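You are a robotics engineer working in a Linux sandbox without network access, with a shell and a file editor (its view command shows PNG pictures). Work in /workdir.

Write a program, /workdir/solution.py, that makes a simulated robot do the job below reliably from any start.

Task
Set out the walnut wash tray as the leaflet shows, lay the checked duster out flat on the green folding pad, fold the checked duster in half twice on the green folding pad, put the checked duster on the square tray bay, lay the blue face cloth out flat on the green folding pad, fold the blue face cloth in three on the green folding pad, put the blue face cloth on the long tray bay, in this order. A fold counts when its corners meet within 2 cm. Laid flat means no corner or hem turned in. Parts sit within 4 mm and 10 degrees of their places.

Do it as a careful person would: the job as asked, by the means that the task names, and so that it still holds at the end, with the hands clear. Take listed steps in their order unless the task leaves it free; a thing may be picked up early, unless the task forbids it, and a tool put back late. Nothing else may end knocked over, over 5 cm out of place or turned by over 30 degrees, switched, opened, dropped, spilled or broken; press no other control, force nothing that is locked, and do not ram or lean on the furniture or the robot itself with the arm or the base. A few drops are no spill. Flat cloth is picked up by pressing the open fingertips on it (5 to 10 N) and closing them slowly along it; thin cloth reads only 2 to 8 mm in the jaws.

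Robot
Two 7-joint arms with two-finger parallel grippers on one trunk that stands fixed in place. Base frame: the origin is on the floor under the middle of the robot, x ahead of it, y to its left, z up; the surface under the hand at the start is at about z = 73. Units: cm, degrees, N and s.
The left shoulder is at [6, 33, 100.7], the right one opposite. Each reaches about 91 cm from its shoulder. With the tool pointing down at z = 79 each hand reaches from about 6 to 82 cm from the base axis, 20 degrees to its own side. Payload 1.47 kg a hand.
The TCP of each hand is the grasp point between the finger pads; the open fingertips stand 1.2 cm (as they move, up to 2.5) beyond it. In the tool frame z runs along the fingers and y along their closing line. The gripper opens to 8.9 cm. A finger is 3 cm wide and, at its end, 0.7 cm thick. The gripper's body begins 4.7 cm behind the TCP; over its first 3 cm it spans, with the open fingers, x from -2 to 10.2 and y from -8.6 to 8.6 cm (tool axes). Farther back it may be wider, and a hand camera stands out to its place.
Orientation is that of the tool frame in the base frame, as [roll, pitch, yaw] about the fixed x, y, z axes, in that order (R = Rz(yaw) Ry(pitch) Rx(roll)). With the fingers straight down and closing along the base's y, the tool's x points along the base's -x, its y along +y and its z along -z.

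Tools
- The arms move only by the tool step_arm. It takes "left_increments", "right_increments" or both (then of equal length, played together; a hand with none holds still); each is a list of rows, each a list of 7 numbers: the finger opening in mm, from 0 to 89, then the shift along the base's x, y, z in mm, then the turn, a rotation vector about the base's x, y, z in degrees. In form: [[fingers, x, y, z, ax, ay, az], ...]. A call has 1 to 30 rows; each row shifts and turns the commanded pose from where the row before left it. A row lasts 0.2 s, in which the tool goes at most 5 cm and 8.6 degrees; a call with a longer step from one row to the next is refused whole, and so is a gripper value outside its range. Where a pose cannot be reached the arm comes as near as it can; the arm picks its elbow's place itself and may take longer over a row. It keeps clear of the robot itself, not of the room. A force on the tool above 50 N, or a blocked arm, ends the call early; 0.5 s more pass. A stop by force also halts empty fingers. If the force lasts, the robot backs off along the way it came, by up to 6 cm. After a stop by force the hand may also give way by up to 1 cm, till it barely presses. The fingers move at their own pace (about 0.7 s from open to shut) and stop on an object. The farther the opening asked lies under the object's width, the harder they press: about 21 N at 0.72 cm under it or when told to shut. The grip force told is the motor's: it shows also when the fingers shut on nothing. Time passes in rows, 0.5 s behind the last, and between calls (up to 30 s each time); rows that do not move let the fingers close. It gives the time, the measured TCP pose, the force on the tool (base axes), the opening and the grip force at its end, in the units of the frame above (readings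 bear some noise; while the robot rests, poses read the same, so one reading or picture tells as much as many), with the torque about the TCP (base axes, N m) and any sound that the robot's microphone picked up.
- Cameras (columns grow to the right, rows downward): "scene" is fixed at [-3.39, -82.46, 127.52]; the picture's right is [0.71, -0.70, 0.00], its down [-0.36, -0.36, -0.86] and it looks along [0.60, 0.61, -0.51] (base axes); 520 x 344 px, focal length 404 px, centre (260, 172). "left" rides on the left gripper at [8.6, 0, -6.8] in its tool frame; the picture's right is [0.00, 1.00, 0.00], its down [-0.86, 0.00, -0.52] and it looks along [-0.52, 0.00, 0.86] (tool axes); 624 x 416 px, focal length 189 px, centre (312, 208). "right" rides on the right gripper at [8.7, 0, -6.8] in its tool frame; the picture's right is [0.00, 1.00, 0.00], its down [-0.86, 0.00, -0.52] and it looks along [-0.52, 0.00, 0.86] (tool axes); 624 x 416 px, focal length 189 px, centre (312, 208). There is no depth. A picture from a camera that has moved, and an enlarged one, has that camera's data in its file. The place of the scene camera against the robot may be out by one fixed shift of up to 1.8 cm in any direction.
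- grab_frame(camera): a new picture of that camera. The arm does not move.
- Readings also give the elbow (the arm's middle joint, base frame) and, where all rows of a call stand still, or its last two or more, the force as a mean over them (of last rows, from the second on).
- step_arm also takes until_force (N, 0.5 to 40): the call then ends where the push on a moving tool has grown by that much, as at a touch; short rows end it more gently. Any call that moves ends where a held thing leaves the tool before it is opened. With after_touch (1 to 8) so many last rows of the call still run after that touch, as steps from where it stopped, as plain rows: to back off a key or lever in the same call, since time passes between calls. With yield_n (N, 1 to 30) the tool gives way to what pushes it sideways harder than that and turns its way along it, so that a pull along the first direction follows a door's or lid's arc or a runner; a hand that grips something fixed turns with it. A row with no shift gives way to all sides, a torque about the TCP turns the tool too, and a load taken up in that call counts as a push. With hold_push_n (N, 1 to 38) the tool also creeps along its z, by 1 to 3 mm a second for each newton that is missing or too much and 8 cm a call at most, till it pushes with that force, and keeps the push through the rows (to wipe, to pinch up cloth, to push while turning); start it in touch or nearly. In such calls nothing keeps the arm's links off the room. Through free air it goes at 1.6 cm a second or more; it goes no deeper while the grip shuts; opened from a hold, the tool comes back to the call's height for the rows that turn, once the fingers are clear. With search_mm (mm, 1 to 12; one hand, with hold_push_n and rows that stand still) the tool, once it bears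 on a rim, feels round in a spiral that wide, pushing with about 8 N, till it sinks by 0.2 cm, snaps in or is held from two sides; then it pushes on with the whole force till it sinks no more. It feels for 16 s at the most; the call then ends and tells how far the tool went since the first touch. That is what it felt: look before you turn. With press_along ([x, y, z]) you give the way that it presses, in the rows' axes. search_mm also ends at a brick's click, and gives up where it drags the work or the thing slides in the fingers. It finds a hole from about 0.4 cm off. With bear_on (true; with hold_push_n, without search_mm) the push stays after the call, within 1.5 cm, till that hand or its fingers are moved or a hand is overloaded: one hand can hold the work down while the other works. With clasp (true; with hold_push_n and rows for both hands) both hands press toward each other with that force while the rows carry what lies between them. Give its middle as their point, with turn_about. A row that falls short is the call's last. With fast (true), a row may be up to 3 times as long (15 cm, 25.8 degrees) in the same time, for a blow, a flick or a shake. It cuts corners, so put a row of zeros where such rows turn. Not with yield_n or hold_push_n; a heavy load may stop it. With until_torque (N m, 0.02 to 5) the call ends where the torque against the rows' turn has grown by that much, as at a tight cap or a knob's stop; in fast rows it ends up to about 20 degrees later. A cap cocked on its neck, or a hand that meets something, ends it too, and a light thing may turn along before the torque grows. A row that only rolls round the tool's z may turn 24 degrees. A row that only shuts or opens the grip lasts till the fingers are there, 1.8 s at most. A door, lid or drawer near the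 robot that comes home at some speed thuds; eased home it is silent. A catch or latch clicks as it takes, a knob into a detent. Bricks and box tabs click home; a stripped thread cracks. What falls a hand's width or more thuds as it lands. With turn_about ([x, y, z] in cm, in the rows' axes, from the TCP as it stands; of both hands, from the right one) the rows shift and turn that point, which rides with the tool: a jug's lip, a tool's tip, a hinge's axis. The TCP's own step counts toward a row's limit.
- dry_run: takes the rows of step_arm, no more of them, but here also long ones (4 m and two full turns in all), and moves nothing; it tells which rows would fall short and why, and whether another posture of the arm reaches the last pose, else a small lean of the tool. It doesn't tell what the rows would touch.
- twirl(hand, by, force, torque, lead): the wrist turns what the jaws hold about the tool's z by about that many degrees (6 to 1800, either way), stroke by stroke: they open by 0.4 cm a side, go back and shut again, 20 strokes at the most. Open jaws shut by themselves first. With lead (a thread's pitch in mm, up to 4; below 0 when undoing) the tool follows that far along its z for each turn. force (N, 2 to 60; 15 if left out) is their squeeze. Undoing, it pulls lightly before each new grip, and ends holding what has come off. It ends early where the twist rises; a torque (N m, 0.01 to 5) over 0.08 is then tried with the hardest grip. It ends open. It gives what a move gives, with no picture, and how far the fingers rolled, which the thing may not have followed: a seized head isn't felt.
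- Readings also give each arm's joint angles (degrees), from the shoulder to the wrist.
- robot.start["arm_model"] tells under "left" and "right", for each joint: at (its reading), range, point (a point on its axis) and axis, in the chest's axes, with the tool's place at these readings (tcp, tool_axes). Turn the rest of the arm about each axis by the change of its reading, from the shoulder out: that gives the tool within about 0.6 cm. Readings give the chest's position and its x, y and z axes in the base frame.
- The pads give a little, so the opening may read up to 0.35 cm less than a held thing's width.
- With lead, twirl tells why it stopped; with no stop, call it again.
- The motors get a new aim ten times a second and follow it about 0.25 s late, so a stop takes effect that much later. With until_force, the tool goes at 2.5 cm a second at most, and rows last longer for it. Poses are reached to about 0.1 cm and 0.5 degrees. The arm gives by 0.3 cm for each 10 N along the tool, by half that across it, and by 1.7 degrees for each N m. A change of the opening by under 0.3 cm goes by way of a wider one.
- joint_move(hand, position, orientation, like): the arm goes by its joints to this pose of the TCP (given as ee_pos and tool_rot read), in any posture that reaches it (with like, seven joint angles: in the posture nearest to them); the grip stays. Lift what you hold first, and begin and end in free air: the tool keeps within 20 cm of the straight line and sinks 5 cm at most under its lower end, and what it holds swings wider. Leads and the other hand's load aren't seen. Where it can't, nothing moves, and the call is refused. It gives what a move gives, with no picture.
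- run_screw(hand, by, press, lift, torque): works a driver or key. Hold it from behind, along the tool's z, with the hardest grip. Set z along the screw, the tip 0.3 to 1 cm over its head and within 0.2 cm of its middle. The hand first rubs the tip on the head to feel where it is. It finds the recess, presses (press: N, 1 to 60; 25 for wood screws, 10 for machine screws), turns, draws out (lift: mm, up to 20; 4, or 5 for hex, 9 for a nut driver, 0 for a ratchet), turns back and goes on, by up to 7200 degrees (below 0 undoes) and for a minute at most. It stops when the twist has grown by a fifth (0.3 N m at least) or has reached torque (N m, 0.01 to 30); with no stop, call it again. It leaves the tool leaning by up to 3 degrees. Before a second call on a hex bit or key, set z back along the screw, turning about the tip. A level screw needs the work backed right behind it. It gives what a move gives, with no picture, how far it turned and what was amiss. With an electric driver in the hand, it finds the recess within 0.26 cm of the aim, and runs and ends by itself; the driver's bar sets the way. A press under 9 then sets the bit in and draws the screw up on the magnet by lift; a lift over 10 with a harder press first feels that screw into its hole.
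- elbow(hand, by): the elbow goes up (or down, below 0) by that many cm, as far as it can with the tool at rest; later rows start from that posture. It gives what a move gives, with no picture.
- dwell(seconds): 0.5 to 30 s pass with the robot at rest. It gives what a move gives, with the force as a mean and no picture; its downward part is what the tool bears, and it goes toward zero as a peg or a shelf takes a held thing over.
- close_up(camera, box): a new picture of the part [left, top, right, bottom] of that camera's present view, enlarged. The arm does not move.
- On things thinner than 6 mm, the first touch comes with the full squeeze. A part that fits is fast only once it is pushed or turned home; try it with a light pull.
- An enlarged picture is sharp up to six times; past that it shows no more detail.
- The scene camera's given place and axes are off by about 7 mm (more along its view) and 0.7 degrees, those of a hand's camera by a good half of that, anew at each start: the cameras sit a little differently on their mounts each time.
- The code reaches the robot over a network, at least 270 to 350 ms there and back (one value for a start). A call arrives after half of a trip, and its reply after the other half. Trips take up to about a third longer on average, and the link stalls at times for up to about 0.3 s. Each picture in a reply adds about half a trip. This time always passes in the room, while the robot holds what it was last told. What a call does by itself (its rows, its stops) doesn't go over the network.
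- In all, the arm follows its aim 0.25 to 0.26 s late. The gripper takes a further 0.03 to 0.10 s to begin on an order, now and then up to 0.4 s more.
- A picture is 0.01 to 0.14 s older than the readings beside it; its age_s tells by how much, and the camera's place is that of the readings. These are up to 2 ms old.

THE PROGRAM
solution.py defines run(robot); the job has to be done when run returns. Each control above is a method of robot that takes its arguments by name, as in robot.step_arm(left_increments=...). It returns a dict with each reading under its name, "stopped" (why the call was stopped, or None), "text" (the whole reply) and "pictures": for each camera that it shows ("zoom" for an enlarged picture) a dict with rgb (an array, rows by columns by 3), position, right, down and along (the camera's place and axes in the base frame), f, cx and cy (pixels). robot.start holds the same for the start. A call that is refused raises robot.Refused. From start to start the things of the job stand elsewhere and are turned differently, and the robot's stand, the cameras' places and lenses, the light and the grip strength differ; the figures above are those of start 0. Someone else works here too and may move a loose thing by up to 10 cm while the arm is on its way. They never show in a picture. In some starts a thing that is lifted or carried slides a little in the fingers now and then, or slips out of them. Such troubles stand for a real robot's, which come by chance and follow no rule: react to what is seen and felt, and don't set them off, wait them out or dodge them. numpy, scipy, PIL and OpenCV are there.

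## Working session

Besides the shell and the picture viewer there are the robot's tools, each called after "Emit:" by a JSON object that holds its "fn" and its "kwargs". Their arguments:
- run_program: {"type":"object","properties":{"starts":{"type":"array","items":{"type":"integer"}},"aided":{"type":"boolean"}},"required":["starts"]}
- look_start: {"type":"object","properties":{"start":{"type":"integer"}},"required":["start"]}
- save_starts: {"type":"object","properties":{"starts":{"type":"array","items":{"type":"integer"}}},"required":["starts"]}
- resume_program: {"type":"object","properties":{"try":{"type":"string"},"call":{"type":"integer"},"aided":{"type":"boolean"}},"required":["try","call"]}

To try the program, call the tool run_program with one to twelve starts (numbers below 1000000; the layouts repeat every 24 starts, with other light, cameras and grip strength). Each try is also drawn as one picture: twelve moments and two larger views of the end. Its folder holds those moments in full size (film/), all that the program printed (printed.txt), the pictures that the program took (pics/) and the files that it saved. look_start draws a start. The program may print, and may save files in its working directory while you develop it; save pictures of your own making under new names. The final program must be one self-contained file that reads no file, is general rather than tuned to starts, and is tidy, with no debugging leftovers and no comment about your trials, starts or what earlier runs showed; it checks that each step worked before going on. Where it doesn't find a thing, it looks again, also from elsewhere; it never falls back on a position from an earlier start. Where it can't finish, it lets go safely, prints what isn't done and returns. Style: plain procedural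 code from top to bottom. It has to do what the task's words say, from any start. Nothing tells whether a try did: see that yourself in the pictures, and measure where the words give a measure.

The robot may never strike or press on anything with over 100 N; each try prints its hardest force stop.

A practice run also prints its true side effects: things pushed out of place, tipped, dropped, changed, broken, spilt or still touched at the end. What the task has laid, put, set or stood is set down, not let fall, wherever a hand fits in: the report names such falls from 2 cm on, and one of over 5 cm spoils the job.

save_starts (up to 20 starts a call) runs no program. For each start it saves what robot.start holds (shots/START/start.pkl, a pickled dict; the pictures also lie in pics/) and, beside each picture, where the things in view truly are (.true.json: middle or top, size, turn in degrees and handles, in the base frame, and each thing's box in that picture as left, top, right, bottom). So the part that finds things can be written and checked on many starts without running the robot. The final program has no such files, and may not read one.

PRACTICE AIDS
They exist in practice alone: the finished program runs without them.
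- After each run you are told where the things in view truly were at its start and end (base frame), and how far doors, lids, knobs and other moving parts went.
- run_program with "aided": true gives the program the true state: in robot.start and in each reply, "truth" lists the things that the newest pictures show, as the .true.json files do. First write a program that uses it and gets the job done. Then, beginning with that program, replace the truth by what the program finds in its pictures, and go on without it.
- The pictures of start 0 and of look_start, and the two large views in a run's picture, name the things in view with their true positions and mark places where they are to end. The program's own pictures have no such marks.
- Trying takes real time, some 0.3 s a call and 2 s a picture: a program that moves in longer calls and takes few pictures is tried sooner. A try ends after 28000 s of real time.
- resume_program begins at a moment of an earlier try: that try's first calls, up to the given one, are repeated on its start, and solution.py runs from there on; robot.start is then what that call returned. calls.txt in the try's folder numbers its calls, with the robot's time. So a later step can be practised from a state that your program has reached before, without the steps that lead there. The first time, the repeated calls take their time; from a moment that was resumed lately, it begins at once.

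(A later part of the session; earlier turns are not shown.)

```bash
cd /workdir; cat runs/023_start7/log.txt runs/024_start10/log.txt | cut -c1-200; head -3 runs/023_start7/log.txt
```

```text
0s #3 wall 1797914859.71
24s #7 mount [-0.17, -0.18, 1.29, -0.11, 0.53, -0.08, -0.22, 45.55, 3.45, -0.06, 73.22] [160, 110, 130] 0.01
41s #10 mount [-0.21, -0.21, -0.83, 0.3, -0.02, 0.06, -0.03, 45.62, 3.34, -0.1, 73.17] [156, 115, 128] 0.02
54s #10 tidied left [2.0, -12.4, 43.1, 133.2, 9.8, 56.3, -51.1] [50.1, -9.0, -3.2, 133.4, -0.9, 55.5, -42.5]
58s #10 tidied right [-137.6, -8.1, 138.4, 97.4, 5.6, 76.5, 89.9] [4.1, 6.2, -0.3, 97.5, 0.2, 76.0, 93.8]
65s #10 57 -0.2 7 (75.51, [0.0, 2.8, 6.7], -0.29, [178.3, 0.0, -89.9]) (75.54, [-2.8, -3.5, 7.7], 0.31, [-178.4, -0.2, -89.9])
67s #10 57 -0.2 14 (75.36, [2.6, 4.8, 13.8], -0.19, [178.3, 0.0, -89.8]) (75.52, [-5.3, -5.5, 15.1], 0.63, [-178.2, -0.1, -89.9])
70s #10 57 0 7 (75.45, [-1.2, 1.3, 6.0], 0.05, [179.9, 0.0, -90.1]) (75.43, [-1.0, -2.4, 7.0], 0.18, [180.0, 0.0, -89.7])
73s #10 57 0 14 (75.42, [-1.6, 2.9, 13.9], 0.3, [179.7, 0.0, -90.1]) (75.4, [-4.5, -5.0, 14.5], 0.35, [179.9, 0.0, -89.9])
76s #10 57 0.2 7 (75.53, [-2.0, 2.2, 7.7], 0.21, [-178.3, -0.3, -90.3]) (75.39, [-0.2, -1.6, 6.5], -0.16, [178.9, 0.0, -90.4])
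78s #10 57 0.2 14 (75.46, [-3.9, 4.5, 13.3], 0.55, [-178.7, 0.0, -90.2]) (75.34, [0.6, -4.6, 15.1], -0.14, [178.1, 0.0, -90.1])
81s #10 57 0.4 7 (75.69, [-0.6, 2.0, 5.8], 0.2, [-176.3, 0.2, -90.1]) (75.6, [0.8, 0.3, 6.5], -0.25, [176.5, 0.2, -90.0])
83s #10 57 0.4 14 (75.58, [-5.0, 4.3, 14.1], 0.52, [-176.5, 0.0, -90.0]) (75.31, [5.5, 0.3, 11.7], -0.4, [176.7, 0.1, -90.1])
87s #10 30 -0.2 7 (75.87, [0.9, 2.9, 6.1], -0.17, [176.8, 0.1, -90.0]) (75.71, [-1.9, -0.9, 8.5], 0.1, [-176.6, 0.0, -89.5])
89s #10 30 -0.2 14 (75.75, [3.8, 4.9, 13.1], -0.27, [176.7, -0.1, -89.7]) (75.69, [-4.8, -2.6, 12.6], 0.3, [-176.1, -0.2, -90.0])
92s #10 30 0 7 (75.78, [-2.3, 2.7, 7.4], 0.09, [179.9, 0.1, -89.8]) (75.8, [-2.6, -2.1, 6.8], 0.17, [-179.9, 0.0, -90.1])
94s #10 30 0 14 (75.77, [-3.6, 3.2, 13.2], 0.23, [179.8, 0.0, -89.8]) (75.79, [-5.4, -5.9, 14.2], 0.29, [179.9, 0.0, -90.1])
97s #10 30 0.2 7 (75.91, [-1.9, 2.9, 7.4], 0.13, [-176.3, 0.1, -90.3]) (75.72, [1.5, -0.6, 7.5], -0.1, [176.8, 0.0, -90.3])
99s #10 30 0.2 14 (75.9, [-2.9, 4.6, 14.4], 0.29, [-176.5, -0.2, -90.0]) (75.67, [0.1, -3.9, 13.4], 0.07, [176.2, 0.0, -89.9])
102s #10 30 0.4 7 (76.03, [-4.6, 1.9, 7.1], 0.21, [-172.4, -0.2, -89.8]) (75.96, [1.6, -1.3, 7.9], -0.13, [172.4, 0.1, -89.9])
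104s #10 30 0.4 14 (76.03, [-6.2, 2.9, 12.6], 0.38, [-172.5, 0.0, -89.9]) (75.74, [5.0, -1.7, 13.2], -0.25, [173.0, 0.1, -89.9])
0s #3 wall 1797915016.66
25s #7 mount [-0.2, 0.38, 0.12, -0.34, 0.01, -0.26, -0.7, 45.45, 8.53, 0.14, 73.23] [156, 110, 124] 0.01
42s #10 mount [-0.2, 0.19, -0.33, 0.01, 0.39, -0.23, -0.2, 45.44, 8.65, 0.09, 73.13] [156, 112, 126] 0.02
58s #10 tidied right [-134.7, -8.6, 141.6, 96.6, 5.3, 76.7, 95.6] [8.9, 6.6, 1.0, 97.0, -0.1, 76.1, 99.4]
65s #10 57 -0.2 7 (75.46, [0.9, 2.1, 6.4], -0.21, [178.6, 0.2, -89.5]) (75.53, [-2.6, -2.9, 7.6], 0.33, [-178.4, -0.2, -90.1])
67s #10 57 -0.2 14 (75.36, [2.9, 4.8, 14.8], -0.22, [178.2, 0.1, -90.0]) (75.54, [-3.5, -3.3, 13.6], 0.51, [-178.0, 0.1, -90.0])
70s #10 57 0 7 (75.43, [-2.6, 0.2, 7.7], 0.07, [179.9, 0.0, -89.9]) (75.45, [-0.9, -1.7, 7.3], 0.09, [-180.0, 0.1, -90.0])
72s #10 57 0 14 (75.41, [-2.8, 2.7, 16.1], 0.28, [179.8, 0.0, -89.9]) (75.41, [-3.9, -6.0, 14.4], 0.34, [179.8, 0.1, -90.0])
76s #10 57 0.2 7 (75.57, [-0.1, 2.6, 6.7], 0.21, [-178.3, 0.1, -90.3]) (75.43, [0.9, -1.9, 6.9], -0.24, [178.6, 0.1, -90.1])
78s #10 57 0.2 14 (75.46, [-4.7, 3.9, 13.8], 0.53, [-178.3, 0.0, -90.1]) (75.34, [-0.1, -2.5, 13.4], -0.11, [178.1, 0.0, -90.2])
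81s #10 57 0.4 7 (75.67, [-1.8, 2.0, 6.7], 0.23, [-176.2, 0.1, -90.2]) (75.49, [1.8, -1.1, 5.5], -0.24, [176.6, 0.2, -90.2])
83s #10 57 0.4 14 (75.56, [-4.1, 3.7, 13.7], 0.6, [-176.6, 0.1, -90.2]) (75.27, [4.5, -1.8, 11.7], -0.24, [176.6, 0.1, -90.2])
87s #10 30 -0.2 7 (75.83, [0.7, 2.6, 6.6], -0.1, [176.7, -0.1, -90.1]) (75.88, [-0.3, -2.5, 6.1], 0.15, [-176.2, -0.1, -90.0])
89s #10 30 -0.2 14 (75.69, [4.3, 5.2, 15.7], -0.19, [176.6, 0.0, -89.8]) (75.89, [-3.6, -5.5, 14.4], 0.36, [-176.4, -0.1, -90.0])
92s #10 30 0 7 (75.77, [0.0, 2.9, 7.5], 0.01, [179.7, 0.0, -89.8]) (75.77, [-2.7, -1.9, 6.6], 0.09, [180.0, -0.1, -90.1])
94s #10 30 0 14 (75.77, [-2.0, 3.9, 15.5], 0.28, [-179.9, 0.0, -90.2]) (75.76, [-5.7, -5.0, 14.1], 0.24, [179.8, 0.0, -90.1])
98s #10 30 0.2 7 (75.92, [-1.5, 1.6, 6.6], 0.16, [-176.6, 0.1, -90.3]) (75.76, [0.8, -0.9, 6.3], -0.12, [177.1, 0.3, -90.2])
100s #10 30 0.2 14 (75.92, [-3.5, 3.7, 12.2], 0.33, [-176.3, -0.1, -89.9]) (75.69, [0.3, -3.5, 13.8], 0.03, [176.3, -0.1, -90.0])
104s #10 30 0.4 7 (76.04, [-1.7, 1.8, 6.5], 0.17, [-172.5, 0.2, -90.3]) (75.72, [1.5, -0.8, 5.5], -0.11, [173.2, 0.1, -90.2])
106s #10 30 0.4 14 (76.03, [-3.7, 4.6, 14.4], 0.37, [-172.3, 0.0, -90.1]) (75.56, [4.2, -3.2, 14.7], -0.05, [172.8, 0.0, -89.9])
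0s #3 wall 1797914859.71
24s #7 mount [-0.17, -0.18, 1.29, -0.11, 0.53, -0.08, -0.22, 45.55, 3.45, -0.06, 73.22] [160, 110, 130] 0.01
41s #10 mount [-0.21, -0.21, -0.83, 0.3, -0.02, 0.06, -0.03, 45.62, 3.34, -0.1, 73.17] [156, 115, 128] 0.02
```

```bash
cd /workdir && cat src/b_tray.py
```

```text
# ---------------------------------------------------------------- the tray and its parts

# rim: height of the outline that is seen from above; hold: height of the fingertips when it is set in;
# place: in the tray's frame, as the leaflet shows it; floor: the level it stands on there.
Part = namedtuple('Part', 'length width height rim hold place floor red blue')
DISH, SOAP = 'white soap dish', 'lilac guest soap'
PARTS = {
    DISH: Part(9.0, 5.6, 2.4, 2.2, 1.4, (11.97, 10.36), 73.6, (-0.04, 0.1), (-0.125, 0.02)),
    SOAP: Part(7.0, 4.0, 2.4, 1.9, 1.35, (11.97, 10.36), 74.8, (0.06, 0.24), (0.07, 0.3)),
    'teal tooth mug': Part(5.5, 5.5, 8.5, 8.5, 4.6, (12.04, 0.48), 73.6, (-4, -0.3), (-0.06, 0.2)),
    'pink lotion bottle': Part(3.0, 3.0, 7.2, 5.3, 2.6, (5.77, 0.05), 73.6, (0.14, 1.0), (-0.11, 0.1)),
    'orange shower gel bottle': Part(3.0, 3.0, 7.2, 5.3, 2.6, (5.77, 6.23), 73.6, (0.3, 0.9), (-4, -0.7)),
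    'green shampoo bottle': Part(3.0, 3.0, 7.2, 5.3, 2.6, (5.77, 12.39), 73.6, (-1.2, -0.25), (-1.4, -0.33)),
}
TRAY_TOP = 74.8
TRAY_HALF = 15.8
RECESS_DEPTH = 1.2
SQUARE_BAY, LONG_BAY = (-14.9, 2.5, -2.4, 14.98), (-14.9, 14.9, -14.96, -3.18)
RECESSES = (SQUARE_BAY, LONG_BAY, (9.12, 14.92, 5.78, 14.98), (9.12, 14.92, -2.38, 3.38),
            (4.22, 7.42, 10.84, 14.04), (4.22, 7.42, 4.68, 7.88), (4.22, 7.42, -1.5, 1.7))
LOOK_Z = 96.0
PECKS = [(0, 0), (0, 0)] + [((0.08 + k / 70) * math.cos(2.4 * k), (0.08 + k / 70) * math.sin(2.4 * k)) for k in range(12)]


def placed(pose, points):
    """Points given in the frame of a pose (x, y, turn), in the base frame."""
    ahead = direction(pose[2])
    return pose[:2] + np.asarray(points, float) @ np.array([ahead, left_of(ahead)])


def rectangle(near, far, right, left, spacing):
    """Points along the sides of a rectangle, and their outward normals."""
    ends, points, normals = np.array([[near, right], [far, right], [far, left], [near, left]]), [], []
    for first, last in zip(ends, np.roll(ends, -1, 0)):
        count = math.ceil(norm(last - first) / spacing)
        points += [first + (last - first) * (i + 0.5) / count for i in range(count)]
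        normals += [-left_of(unit(last - first))] * count
    return np.array(points), np.array(normals)


def use(hand):
    """Sends the other hand out of the way."""
    other = OTHER[hand]
    if norm(place(other) - park(other)[0]) > 5:
        move({other: goal(at(place(other), max(place(other)[2], 92)))}, {other: park(other)})


def look_down(hand, point, z=LOOK_Z, yaw=180):
    use(hand)
    move({hand: goal(at(place(hand), max(place(hand)[2], 87)))}, {hand: viewpoint(at(point, z), 0, yaw, 15)})
    return close_up(hand, at(point, TABLE_Z), 0.58 * (z - TABLE_Z))


def walnut(red, blue):
    return (red > 0.2) & (red < 0.7) & (blue < -0.24) & (blue > -0.8)


def fit_tray(pic, tray):
    """The tray's pose from the steps down into its recesses, starting from a pose that is nearly right."""
    points, normals = (np.concatenate(both) for both in zip(*(rectangle(*box, 0.5) for box in RECESSES)))
    red, blue, green = hues(pic, 0.5)
    for reach in (0.7, 0.35, 0.3):
        steps = np.arange(-reach, reach, 0.02)
        lines = placed(tray, points[:, None] + normals[:, None] * steps[:, None])
        lines = np.dstack([lines, np.full(lines.shape[:2], TRAY_TOP)])
        rise = gaussian_filter1d(sample(pic, green, lines), 2, axis=1, order=1)
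        seen = walnut(sample(pic, red, lines), sample(pic, blue, lines)).mean(1) > 0.8
        seen &= np.nan_to_num(rise.max(1)) > 0.7
        if seen.sum() < 60:
            return None
        edges = lines[seen, rise[seen].argmax(1), :2]
        result = least_squares(lambda pose: ((edges - placed(pose, points[seen]))
                                             * (placed(pose, normals[seen]) - pose[:2])).sum(1) / 0.03, tray, loss='cauchy')
        tray = result.x
    log('tray', tray, int(seen.sum()), float(np.median(abs(result.fun))))  # DEV
    return tray if np.median(abs(result.fun)) < 2 else None


def find_tray():
    for shift in ((0, -36), (0, -48), (-8, -28), (10, -36)):
        pic = look_down('right', state['pad'][:2] + shift, 110)
        for patch in patches(walnut(*hues(pic, 1.5)[:2]), 3000):
            middle, size, turn = cv2.minAreaRect(on_plane(pic, border(patch), TRAY_TOP).astype(np.float32))
            tray = fit_tray(pic, np.array([*middle, nearest_turn(turn, 0, 90)]))
            if tray is not None and max(abs(np.array(size) - 2 * TRAY_HALF)) < 3:
                tray = fit_tray(look_down('right', placed(tray, (9, 7))), tray)
            if tray is not None:
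                state['tray'] = tray
                return
    raise Trouble('the tray was not found')


def white(red, blue, green):
    return (red > -0.04) & (red < 0.1) & (blue > -0.125) & (blue < 0.08) & (green > 110)


def find_leaflet():
    """Notes the two ends of the line on which the leaflet stands."""
    pad = state['pad'][:2]
    for shift in ((18, -4), (10, -4), (18, -16)):
        look_down('right', pad + shift, 112)
        pic = picture('right')
        beyond = on_plane(pic, all_pixels(pic), TABLE_Z)[..., 0] > pad[0] + 22
        for patch in patches(white(*hues(pic)) & beyond, 1500)[:1]:
            line = on_plane(pic, border(patch), TABLE_Z)
            strips = np.round(line[:, 1])
            foot = np.array([[line[strips == y, 0].min(), y] for y in np.unique(strips)])
            foot = foot[abs(foot[:, 0] - np.percentile(foot[:, 0], 30)) < 2]
            slope = least_squares(lambda k: foot[:, 0] - k[0] * foot[:, 1] - k[1], [0, np.median(foot[:, 0])], loss='cauchy', f_scale=0.2)
            ends = foot[abs(slope.fun) < 0.5, 1][[0, -1]] + [-0.5, 0.5]
            log('leaflet', np.c_[np.polyval(slope.x, ends), ends] - pad)  # DEV
            if ends[1] - ends[0] > 30:
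                state['leaflet'] = np.c_[np.polyval(slope.x, ends), ends]
                return
    raise Trouble('the leaflet was not found')


def level_under(name, point):
    """The level on which the part would stand there."""
    if max(abs(point - state['tray'][:2])) < TRAY_HALF:
        return PARTS[name].floor
    return PAD_Z if max(abs(point - state['pad'][:2])) < PAD_HALF else TABLE_Z


def on_leaflet(point):
    right, left = state['leaflet']
    return cross(point - right, unit(left - right)) > 0 and right[1] + 4 < point[1] < left[1]


def part_mask(colours, name):
    part, (red, blue, green) = PARTS[name], colours
    mask = (red > part.red[0]) & (red < part.red[1]) & (blue > part.blue[0]) & (blue < part.blue[1])
    return cv2.medianBlur((mask & (green > (125 if name == DISH else 20))).astype(np.uint8), 3)


def spot(pic, colours, name, tolerance):
    """The pose (x, y, turn) of the standing part in the picture, and its outline's size; or None."""
    part, mask, nadir, best = PARTS[name], part_mask(colours, name), pic['position'][:2], None
    size, bottle = np.array([part.length, part.width]), 'bottle' in name
    for patch in patches(cv2.morphologyEx(mask, cv2.MORPH_CLOSE, np.ones((5, 5), np.uint8)), 40)[:12]:
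        pixels = border(patch)
        if (pixels < 2).any() or (pixels > np.array(mask.shape[::-1]) - 2).any():
            continue
        level = level_under(name, on_plane(pic, pixels.mean(0), PAD_Z + part.rim))
        line = on_plane(pic, pixels, level + part.rim)
        _, sides, turn = cv2.minAreaRect(line.astype(np.float32))
        turn = heading(line.mean(0) - nadir) if part.length == part.width else turn + 90 * (sides[1] > sides[0])
        frame, depth = np.array([direction(turn), left_of(direction(turn))]), pic['position'][2] - level
        low, high = ((line - nadir) @ frame.T).min(0), ((line - nadir) @ frame.T).max(0)
        if bottle:    # the cap hides the far side of the shoulder
            high[0] += 1.2 * np.clip((low[0] + high[0]) / 2 / (depth - part.rim) - 0.08, 0, 1)
        middle = np.where(low > 0, high - size / 2, np.where(high < 0, low + size / 2, (low + high) / 2))
        flank = np.maximum(abs(middle) - size / 2, 0) * part.rim / depth
        misfit = (np.maximum(size - (high - low), high - low - size - flank) / size).max()
        pose = np.r_[nadir + middle @ frame, turn]
        cap = np.array([at(pose[:2] + 0.4 * direction(angle), level + part.height) for angle in range(0, 360, 45)])
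        if bottle:
            whole = white(*(sample(pic, image, cap) for image in colours)).mean() > 0.45
        else:
            whole = patch.sum() > 0.6 * cv2.contourArea(cv2.convexHull(pixels.astype(np.float32)))
        if misfit < tolerance and whole and not on_leaflet(pose[:2]) and (best is None or misfit < best[0]):
            best = misfit, pose, high - low
    return best and best[1:]


def spot_lying(pic, name):
    """The middle of a bottle's body that lies on its side, and the direction of its cap; or None."""
    colours = hues(pic)
    mask = part_mask(colours, name) > 0
    points = on_plane(pic, all_pixels(pic), PAD_Z + 1.5)
    for patch in patches(mask, 25)[:12]:
        body = points[mask & (np.linalg.norm(points - points[patch].mean(0), axis=2) < 6)]
        middle, sides, turn = cv2.minAreaRect(body.astype(np.float32))
        way = direction(turn + 90 * (sides[1] > sides[0]))
        if not (4.6 < max(sides) < 6.8 and 2.2 < min(sides) < 3.8) or on_leaflet(np.array(middle)):
            continue
        ends = [[at(middle + sign * way * (max(sides) / 2 + beyond), PAD_Z + 2) for beyond in np.arange(0.3, 1.2, 0.1)]
                for sign in (1, -1)]
        first, second = white(*(sample(pic, image, ends) for image in colours)).mean(1)
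        log('lying?', np.array(middle), np.array(sides), way, float(first), float(second), 'true', truth(name))  # DEV
        if abs(first - second) > 0.3:
            return np.array(middle), way * np.sign(first - second)
    return None


def survey(hand, point, z=LOOK_Z):
    """Looks down from over the point and notes where things stand. Returns the picture and the parts in it."""
    pic, seen = look_down(hand, point, z), []
    colours = hues(pic)
    for name in state['loose']:
        found = spot(pic, colours, name, 0.3)
        if found:
            state['parts'][name] = found[0]
            seen.append(name)
    return pic, seen


def nearer_hand(point):
    return 'right' if on_pad(point) or point[1] < 0 else 'left'


def measure(name):
    """Measures the standing part from straight above where it was last seen. Returns a picture and its pose, or None."""
    for _ in range(3):
        point = state['parts'][name][:2]
        hand = nearer_hand(point)
        pic, seen = survey(hand, point)
        if name in seen and norm(state['parts'][name][:2] - point) > 1.2:
            continue
        near = close_up(hand, at(point, PAD_Z + PARTS[name].rim), PARTS[name].length / 2 + 3)
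        found = spot(near, hues(near, 1.2), name, 0.14)
        if found:
            state['parts'][name] = found[0]
            log('part', name.split()[0], found[0], found[1], 'true', truth(name))  # DEV
            return pic, found[0]
        break
    return None


def find_part(name):
    """If the part is not where it was, it is looked for all over the table. A bottle that has fallen over is stood up."""
    pad = state['pad'][:2]
    found = name in state['parts'] and measure(name)
    for shift in ((0, -10), (21, -23), (21, 13), (4, -36), (16, -46), (10, 32), (-8, 8)):
        if found:
            break
        pic, seen = survey(nearer_hand(pad + shift), pad + shift, 108)
        found = name in seen and measure(name)
        lying = not found and 'bottle' in name and spot_lying(pic, name)
        lying = lying and spot_lying(look_down(nearer_hand(lying[0]), lying[0]), name)
        if lying:
            stand_up(name, *lying)
            found = measure(name)
    if not found:
        raise Trouble('the %s was not found' % name)
    return found


def obstacles(*left_out):
    """Points on the leaflet, the tray's edge, the heaps of cloth and the parts."""
    points = [at(foot + [0.48 * rise, 0], TABLE_Z + rise) for rise in range(0, 28, 2) for foot in np.linspace(*state['leaflet'], 24)]
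    if 'tray' not in left_out:
        points += [at(p, TRAY_TOP) for p in placed(state['tray'], rectangle(*[-TRAY_HALF, TRAY_HALF] * 2, 1)[0])]
    for name, pose in state['parts'].items():
        part = PARTS[name]
        ring = [part.width / 2 * direction(angle) for angle in range(0, 360, 20)] if part.length == part.width \
            else rectangle(-part.length / 2, part.length / 2, -part.width / 2, part.width / 2, 0.7)[0]
        if name not in left_out:
            points += [at(p, level_under(name, pose[:2]) + z) for p in placed(pose, ring) for z in np.arange(part.height, 0, -1.5)]
    return np.vstack([points, *state['heaps']])


def finger_reach(opening):
    """How far the fingertips stand beyond the TCP at this opening (cm)."""
    return TIP - 1.3 * (opening / 8.9) ** 3.5


def clearance(point, attitude, opening, points):
    """The least distance of the points from fingers, knuckles, body and camera."""
    local = (points - point) @ tool_axes(attitude)
    local[:, 1] = abs(local[:, 1])
    half, tip = opening / 2, finger_reach(opening)
    boxes = np.array([[-1.5, 0, tip - 1.1, 1.5, half + 0.75, tip], [-1.5, 0, tip - 5, 1.5, half + 1.7, tip - 1.1],
                      [-1.5, 0, -9, 1.5, half + 3.4, tip - 5], [-0.8, 0, -9, 0.8, 5.3 + 0.8 * half, tip - 6.2],
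                      [-3.3, 0, -20, 3.3, 5.3, -4.7], [6.8, 0, -11, 11, 2.5, -6.6], [-6, 0, -12.5, 0, 2, -8.3]])
    outside = np.maximum(boxes[:, None, :3] - local, local - boxes[:, None, 3:])
    return (np.linalg.norm(outside.clip(0), axis=2) + outside.max(2).clip(max=0)).min()


def plan_fetch(name, pose):
    """The room, hand, TCP, attitude, width and opening of the grip with most room and least lean."""
    part, level, options = PARTS[name], level_under(name, pose[:2]), []
    points = obstacles(name, *(['tray', DISH] if level > PAD_Z else []))
    points = points[np.linalg.norm(points[:, :2] - pose[:2], axis=1) < 22]
    if part.length == part.width:
        grips, rolls = [(yaw, part.width) for yaw in range(-30, 390, 15)], [0]
    else:
        sides = (part.width, part.length)
        grips = [(pose[2] % 180 + 90 * k, sides[k % 2]) for k in range(-3, 5) if sides[k % 2] < 8]
        rolls = range(-12, 13, 4)
    for hand, (yaw, width), pitch, roll in itertools.product(HANDS, grips, range(-40, 41, 5), rolls):
        attitude = np.r_[yaw, pitch * direction(yaw) + roll * left_of(direction(yaw))]
        frame, opening = tool_axes(attitude), min(width + 1.8, 8.7)
        low = max(part.hold - 1.2, 0.35) if level <= PAD_Z else part.hold
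        point = at(pose, level + low + 1.5 * abs(frame[2, 0]) + (opening / 2 + 0.3) * abs(frame[2, 1]) - finger_reach(width) * frame[2, 2])
        point[:2] -= 1.2 * frame[:2, 2]
        if in_range(hand, point, yaw) and in_reach(hand, point + 3 * UP, attitude) and in_reach(hand, point, attitude):
            cost = 0.015 * abs(pitch) + 0.06 * abs(roll) + 0.001 * abs(yaw - 180) + 0.3 * (width > 6) + 0.15 * (hand != nearer_hand(pose[:2]))
            options.append((cost, hand, point, attitude, width, opening))
    best = None
    for cost, hand, point, attitude, width, opening in sorted(options, key=lambda option: option[0]):
        if best and cost > best[0]:
            break
        room = min(clearance(point - back * tool_axes(attitude)[:, 2], attitude, opening, points) for back in (0, 3, 6))
        if not best or cost + 2 * max(1.2 - room, 0) < best[0]:
            best = cost + 2 * max(1.2 - room, 0), room, hand, point, attitude, width, opening
    if not best:
        raise Trouble('the %s is out of reach' % name)
    log('fetch', name.split()[0], *best[2:], 'room', float(best[1]))  # DEV
    return best[1:]


def take(hand, name, point, attitude, width, opening):
    """Goes down along the fingers, feeling for anything in the way, and shuts them on the part."""
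    fingers = tool_axes(attitude)[:, 2]
    above = point + fingers * (87 - point[2]) / fingers[2]
    use(hand)
    move({hand: goal(at(place(hand), max(place(hand)[2], 87)))}, {hand: goal(above, attitude[0], attitude[1:], 10 * opening)})
    if move({hand: goal(point), 'step': 0.5}, until_force=6):
        raise Trouble('something is in the way of the fingers')
    move({hand: goal(point, grip=10 * width - 3), 'rows': 3, 'ease': True}, {hand: goal(grip=0), 'rows': 2})
    log('took', jaws(hand), place(hand) - point)  # DEV
    if abs(jaws(hand) - width + 0.1) > 0.5:
        raise Trouble('the %s is not in the jaws' % name)
    pose, closing = state['parts'][name], unit(at(axes(hand)[:, 1], 0))
    offset = place(hand) - at(pose, level_under(name, pose[:2]))
    state['held'] = hand, name, offset - ((place(hand) - point) @ closing) * closing, attitude


def carry(end, level, turn):
    """Carries the held part, feeling for anything in its way, to over the end, and turns it.
    Returns the TCP's offset from the part's foot."""
    hand, name, offset, attitude = state['held']
    part, start, points = PARTS[name], (place(hand) - offset)[:2], obstacles(name, 'tray')
    turned = np.r_[attitude[0] + turn, placed(np.r_[0, 0, turn], attitude[1:])]
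    after = at(placed(np.r_[0, 0, turn], offset[:2]), offset[2])
    radius = part.width / 2 if part.length == part.width else math.hypot(part.length, part.width) / 2

    def is_free(via, z):
        for share in np.linspace(0.1, 1, 8):
            for foot, lag, pose in ((start + (via - start) * share, offset, attitude),
                                    (via + (end - via) * share, offset + (after - offset) * share, attitude + (turned - attitude) * share)):
                if (clearance(at(foot, z) + lag, pose, jaws(hand), points) < 0.7
                        or (np.linalg.norm(points[points[:, 2] > z - 1.2, :2] - foot, axis=1) < radius + 1).any()):
                    return False
        return True

    vias = [start + 8 * direction(heading(end - start) + angle) for angle in (0, 30, -30, 60, -60, 90, -90)]
    via, z = next(((via, z) for z in (max(76.4, level + 1.6), 77.8, 80, 82.2) for via in vias if is_free(via, z)), (start, 84))
    log('carry', z, via - start)  # DEV
    width = jaws(hand)
    move({hand: goal(at(start, z) + offset), 'step': 1.5})
    for share in (0, 0.34, 0.67, 1):
        lag, pose = offset + (after - offset) * share, attitude + (turned - attitude) * share
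        touched = move({hand: goal(at(via + (end - via) * share, z) + lag, pose[0], pose[1:]), 'step': 1}, until_force=4)
        state['held'] = hand, name, lag, pose
        if touched or jaws(hand) < width - 0.4:
            raise Trouble('the %s has slid down in the jaws, or met something' % name)
    return after


def release():
    """Opens the jaws a little and draws them off the part."""
    hand = state.pop('held')[0]
    fingers = axes(hand)[:, 2]
    move({hand: goal(grip=min(10 * jaws(hand) + 13, 89)), 'rows': 3},
         {hand: goal(place(hand) - 3 * fingers), 'step': 1.5}, {hand: goal(at(place(hand) - 5 * fingers, 88))})


def free_place(name, ahead=2):
    points, liked = obstacles(name)[:, :2], state['pad'][:2] + [ahead, -3]
    spots = [liked + [x, y] for x in range(-9, 10, 3) for y in range(-6, 10, 3)]
    return min(spots, key=lambda p: norm(p - liked) - 10 * min(np.linalg.norm(points - p, axis=1).min(), 10))


def set_down():
    """Lowers the held part until it stands, and lets go."""
    hand, name, offset, _ = state['held']
    foot = (place(hand) - offset)[:2]
    move({hand: goal(at(foot, PAD_Z - 1.3) + offset), 'step': 0.3}, until_force=3)
    log('stood', place(hand) - at(foot, PAD_Z) - offset, jaws(hand))  # DEV
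    state['parts'][name] = np.r_[foot, state['parts'][name][2]]
    release()


def stand_up(name, middle, way):
    """Takes a lying bottle with the fingers slanting towards its foot, and turns it upright over the pad."""
    state['parts'][name] = np.r_[middle, 0]
    level, points, grips = level_under(name, middle), obstacles(name, 'tray'), []
    for hand in HANDS:
        attitude = np.r_[nearest_turn(heading(way) + 180, bearing(hand, middle) + 180, 360), -25 * way]
        point = at(middle + 0.5 * way, level + 1.0) - TIP * tool_axes(attitude)[:, 2]
        if in_range(hand, point, attitude[0]):
            grips.append((in_reach(hand, point, attitude), hand == nearer_hand(middle), hand, point, attitude))
    hand, point, attitude = max(grips)[2:]
    if clearance(point, attitude, 4.8, points) < 0:
        raise Trouble('the %s lies where the fingers have no room' % name)
    take(hand, name, point, attitude, 3.0, 4.8)
    end = free_place(name, 8)
    attitude = np.r_[180, 65 * AHEAD]
    offset = at(0.5 * AHEAD, 3.2) - TIP * tool_axes(attitude)[:, 2]
    move({hand: goal(at(point, 85 if level > PAD_Z else 80)), 'step': 2}, {hand: goal(at(end, place(hand)[2] + 6)), 'step': 2},
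         {hand: goal(at(end, PAD_Z + 5) + offset, 180, (0, 0))}, {hand: goal(lean=attitude[1:])})
    state['held'] = hand, name, offset, attitude
    set_down()


def label_heading(name, middle):
    """The direction in which the label of a bottle on the pad faces, from views all round it."""
    part, angles = PARTS[name], np.arange(0, 360, 2)
    outward = np.array([direction(angle) for angle in angles])
    skin = np.array([[at(middle + 1.5 * way, PAD_Z + z) for z in np.arange(1.7, 3.5, 0.2)] for way in outward])
    facing, paper = [], []
    for yaw in (300, 180, 60):
        move({'right': goal(at(middle - 9 * direction(yaw), 84), yaw, (0, 0), 89)})
        pic = close_up('right', at(middle, PAD_Z + 3), 4)
        red, blue, _ = hues(pic)
        facing.append(outward @ unit(pic['position'][:2] - middle))
        paper.append((np.hypot(sample(pic, red, skin) - 0.05, sample(pic, blue, skin) + 0.08) < 0.17).mean(1))
    paper = np.array(paper)[np.argmax(facing, 0), np.arange(len(angles))]
    log('paper', ''.join(str(int(9 * p)) for p in paper[::2]))  # DEV
    window = np.abs(nearest_turn(angles[:, None] - angles, 0, 360)) < 70
    near = window[np.argmax(window @ paper)] & (paper > 0.5)
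    if near.sum() < 20:
        raise Trouble('the label of the %s is not seen' % name)
    return heading(outward[near].sum(0))


def peck(point, rim):
    """Lifts the held part off what it rests on, and lowers it at the point. Returns the height at which it stops."""
    move({'right': goal(at(aim('right'), max(place('right')[2], rim + 0.3)))}, {'right': goal(at(point, rim + 0.45))})
    move({'right': goal(at(point, rim - 0.5)), 'step': 0.12}, {'right': goal(at(point, rim - 1.5)), 'step': 0.2}, until_force=3)
    return place('right')[2]


def lower_into(name, seat):
    """The held part first feels the recess's rim, since it may have slid in the jaws.
    Then it is lowered into the recess; while it lands on the rim, it is tried a little aside."""
    move({'right': goal(seat + 0.8 * UP - at(AHEAD, 0)), 'step': 0.25}, until_force=3)
    rim = max(place('right')[2], seat[2] + RECESS_DEPTH - 0.1)
    log('rim', place('right') - seat)  # DEV
    for shift in PECKS:
        rim = max(rim, peck(seat[:2] + shift, rim))
        log('peck', place('right') - seat)  # DEV
        if place('right')[2] < rim - 0.5:
            break
    else:
        move({'right': goal(), 'rows': 3}, hold_push_n=8, search_mm=5)
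        log('search', place('right') - seat)  # DEV
    if place('right')[2] > rim - 0.5:
        raise Trouble('the %s did not go in' % name)
    if place('right')[2] > rim - RECESS_DEPTH + 0.25:
        move({'right': goal(at(aim('right'), rim - RECESS_DEPTH)), 'step': 0.15}, until_force=8)
        log('home', place('right') - seat)  # DEV


def set_in(name, pose):
    """Takes the part from the pad with upright fingers, and sets it into its place in the tray."""
    part, tray = PARTS[name], state['tray']
    end = placed(tray, part.place)
    if name == SOAP:
        end = state['parts'][DISH][:2]
    if part.length > part.width:
        grips = [(nearest_turn(pose[2], yaw, 180), tray[2] + put) for yaw in (90, 270) for put in (90, 270)]
    else:
        turn = tray[2] + 180 - label_heading(name, pose[:2]) if 'bottle' in name else 0
        grips = [(nearest_turn(put - turn, 215, 360), put) for put in range(30, 340, 10)]
        log('label', float(tray[2] + 180 - turn))  # DEV
    points, lift = obstacles(name, 'tray', DISH), part.hold + finger_reach(part.width)

    def cost(grip):
        room = min(clearance(at(pose, PAD_Z + lift), [grip[0], 0, 0], part.width + 1.8, points),
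                   clearance(at(end, part.floor + lift), [grip[1], 0, 0], part.width + 1.3, points))
        return abs(grip[1] - grip[0]) + abs(grip[1] - 180) - 400 * min(room, 1.2)

    yaw, put = min((grip for grip in grips if in_range('right', pose, grip[0]) and in_range('right', end, grip[1])), key=cost)
    take('right', name, at(pose, PAD_Z + lift), np.array([yaw, 0, 0]), part.width, part.width + 1.8)
    seat = at(end, part.floor) + carry(end - AHEAD, part.floor + RECESS_DEPTH, put - yaw)
    lower_into(name, seat)
    state['parts'][name] = np.r_[end, tray[2] + 90]
    release()


def sits(name, pic, pose):
    """Whether the part is down in its place."""
    part, tray = PARTS[name], fit_tray(pic, state['tray'])
    if tray is None or norm(placed(tray, part.place) - placed(state['tray'], part.place)) > 0.15:
        find_tray()
        tray = state['tray']
    state['tray'] = tray
    turn = abs(nearest_turn(pose[2] - tray[2] - 90, 0, 180)) * (part.length > part.width)
    log('sits?', pose[:2] - placed(tray, part.place), float(turn))  # DEV
    return norm(pose[:2] - placed(tray, part.place)) < 0.3 and turn < 6


def free_the_hands():
    """After a mishap: sets what is still held down on the pad, and lifts the hands clear."""
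    try:
        if 'held' in state and jaws(state['held'][0]) > 1:
            hand, name, offset, _ = state['held']
            if not on_pad(place(hand) - offset):
                z = place(hand)[2] + 4
                move({hand: goal(at(place(hand), z)), 'step': 1.5}, {hand: goal(at(free_place(name) + offset[:2], z)), 'step': 2})
            set_down()
    except Trouble:
        pass
    if 'held' in state:
        hand, name, offset, _ = state.pop('held')
        state['parts'][name] = np.r_[(place(hand) - offset)[:2], 0]
    for hand in HANDS:
        if place(hand)[2] < 86:
            move({hand: goal(grip=min(10 * jaws(hand) + 13, 89)), 'rows': 3}, {hand: goal(at(place(hand), 88)), 'step': 2})


def on_pad(point):
    return max(abs(point[:2] - state['pad'][:2])) < PAD_HALF - 4


def fetch(name, pose):
    """Brings the part to the pad; or first its neighbour, if that leaves the fingers no room."""
    room, hand, *grip = plan_fetch(name, pose)
    gaps = {other: norm(state['parts'][other][:2] - pose[:2]) for other in state['loose']
            if other != name and other in state['parts'] and not on_pad(state['parts'][other])}
    if room < 0.3 and gaps and min(gaps.values()) < 10:
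        name = min(gaps, key=gaps.get)
        room, hand, *grip = plan_fetch(name, find_part(name)[1])
    take(hand, name, *grip)
    carry(free_place(name), PAD_Z, 0)
    set_down()


def set_out_part(name):
    """The part is fetched to the pad, where it can be measured and taken exactly, and from there goes into the tray."""
    for _ in range(10):
        try:
            pic, pose = find_part(name)
            if level_under(name, pose[:2]) > PAD_Z and sits(name, pic, pose):
                state['loose'].remove(name)
                return
            if on_pad(pose):
                set_in(name, pose)
            else:
                fetch(name, pose)
        except Trouble as trouble:
            log('TROUBLE', trouble)  # DEV
            free_the_hands()
    raise Trouble('the %s is not in its place' % name)


def set_out_tray():
    state.update(parts={}, heaps=[], loose=list(PARTS))
    find_tray()
    find_leaflet()
    pad = state['pad'][:2]
    survey('right', pad + [21, -23], 108)
    survey('left', pad + [21, 13], 108)
    pic = picture('left')
    for cloth in CLOTH_SIZE:
        mask = cloth_mask(pic, cloth)
        if mask is not None:
            state['heaps'].append([at(p, 75) for p in on_plane(pic, all_pixels(pic)[::4, ::4][mask[::4, ::4]], 75)])
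    log('survey', [(k.split()[0], (v[:2] - truth(k)[:2]).round(1).tolist()) for k, v in state['parts'].items()])  # DEV
    for name in PARTS:
        set_out_part(name)
```

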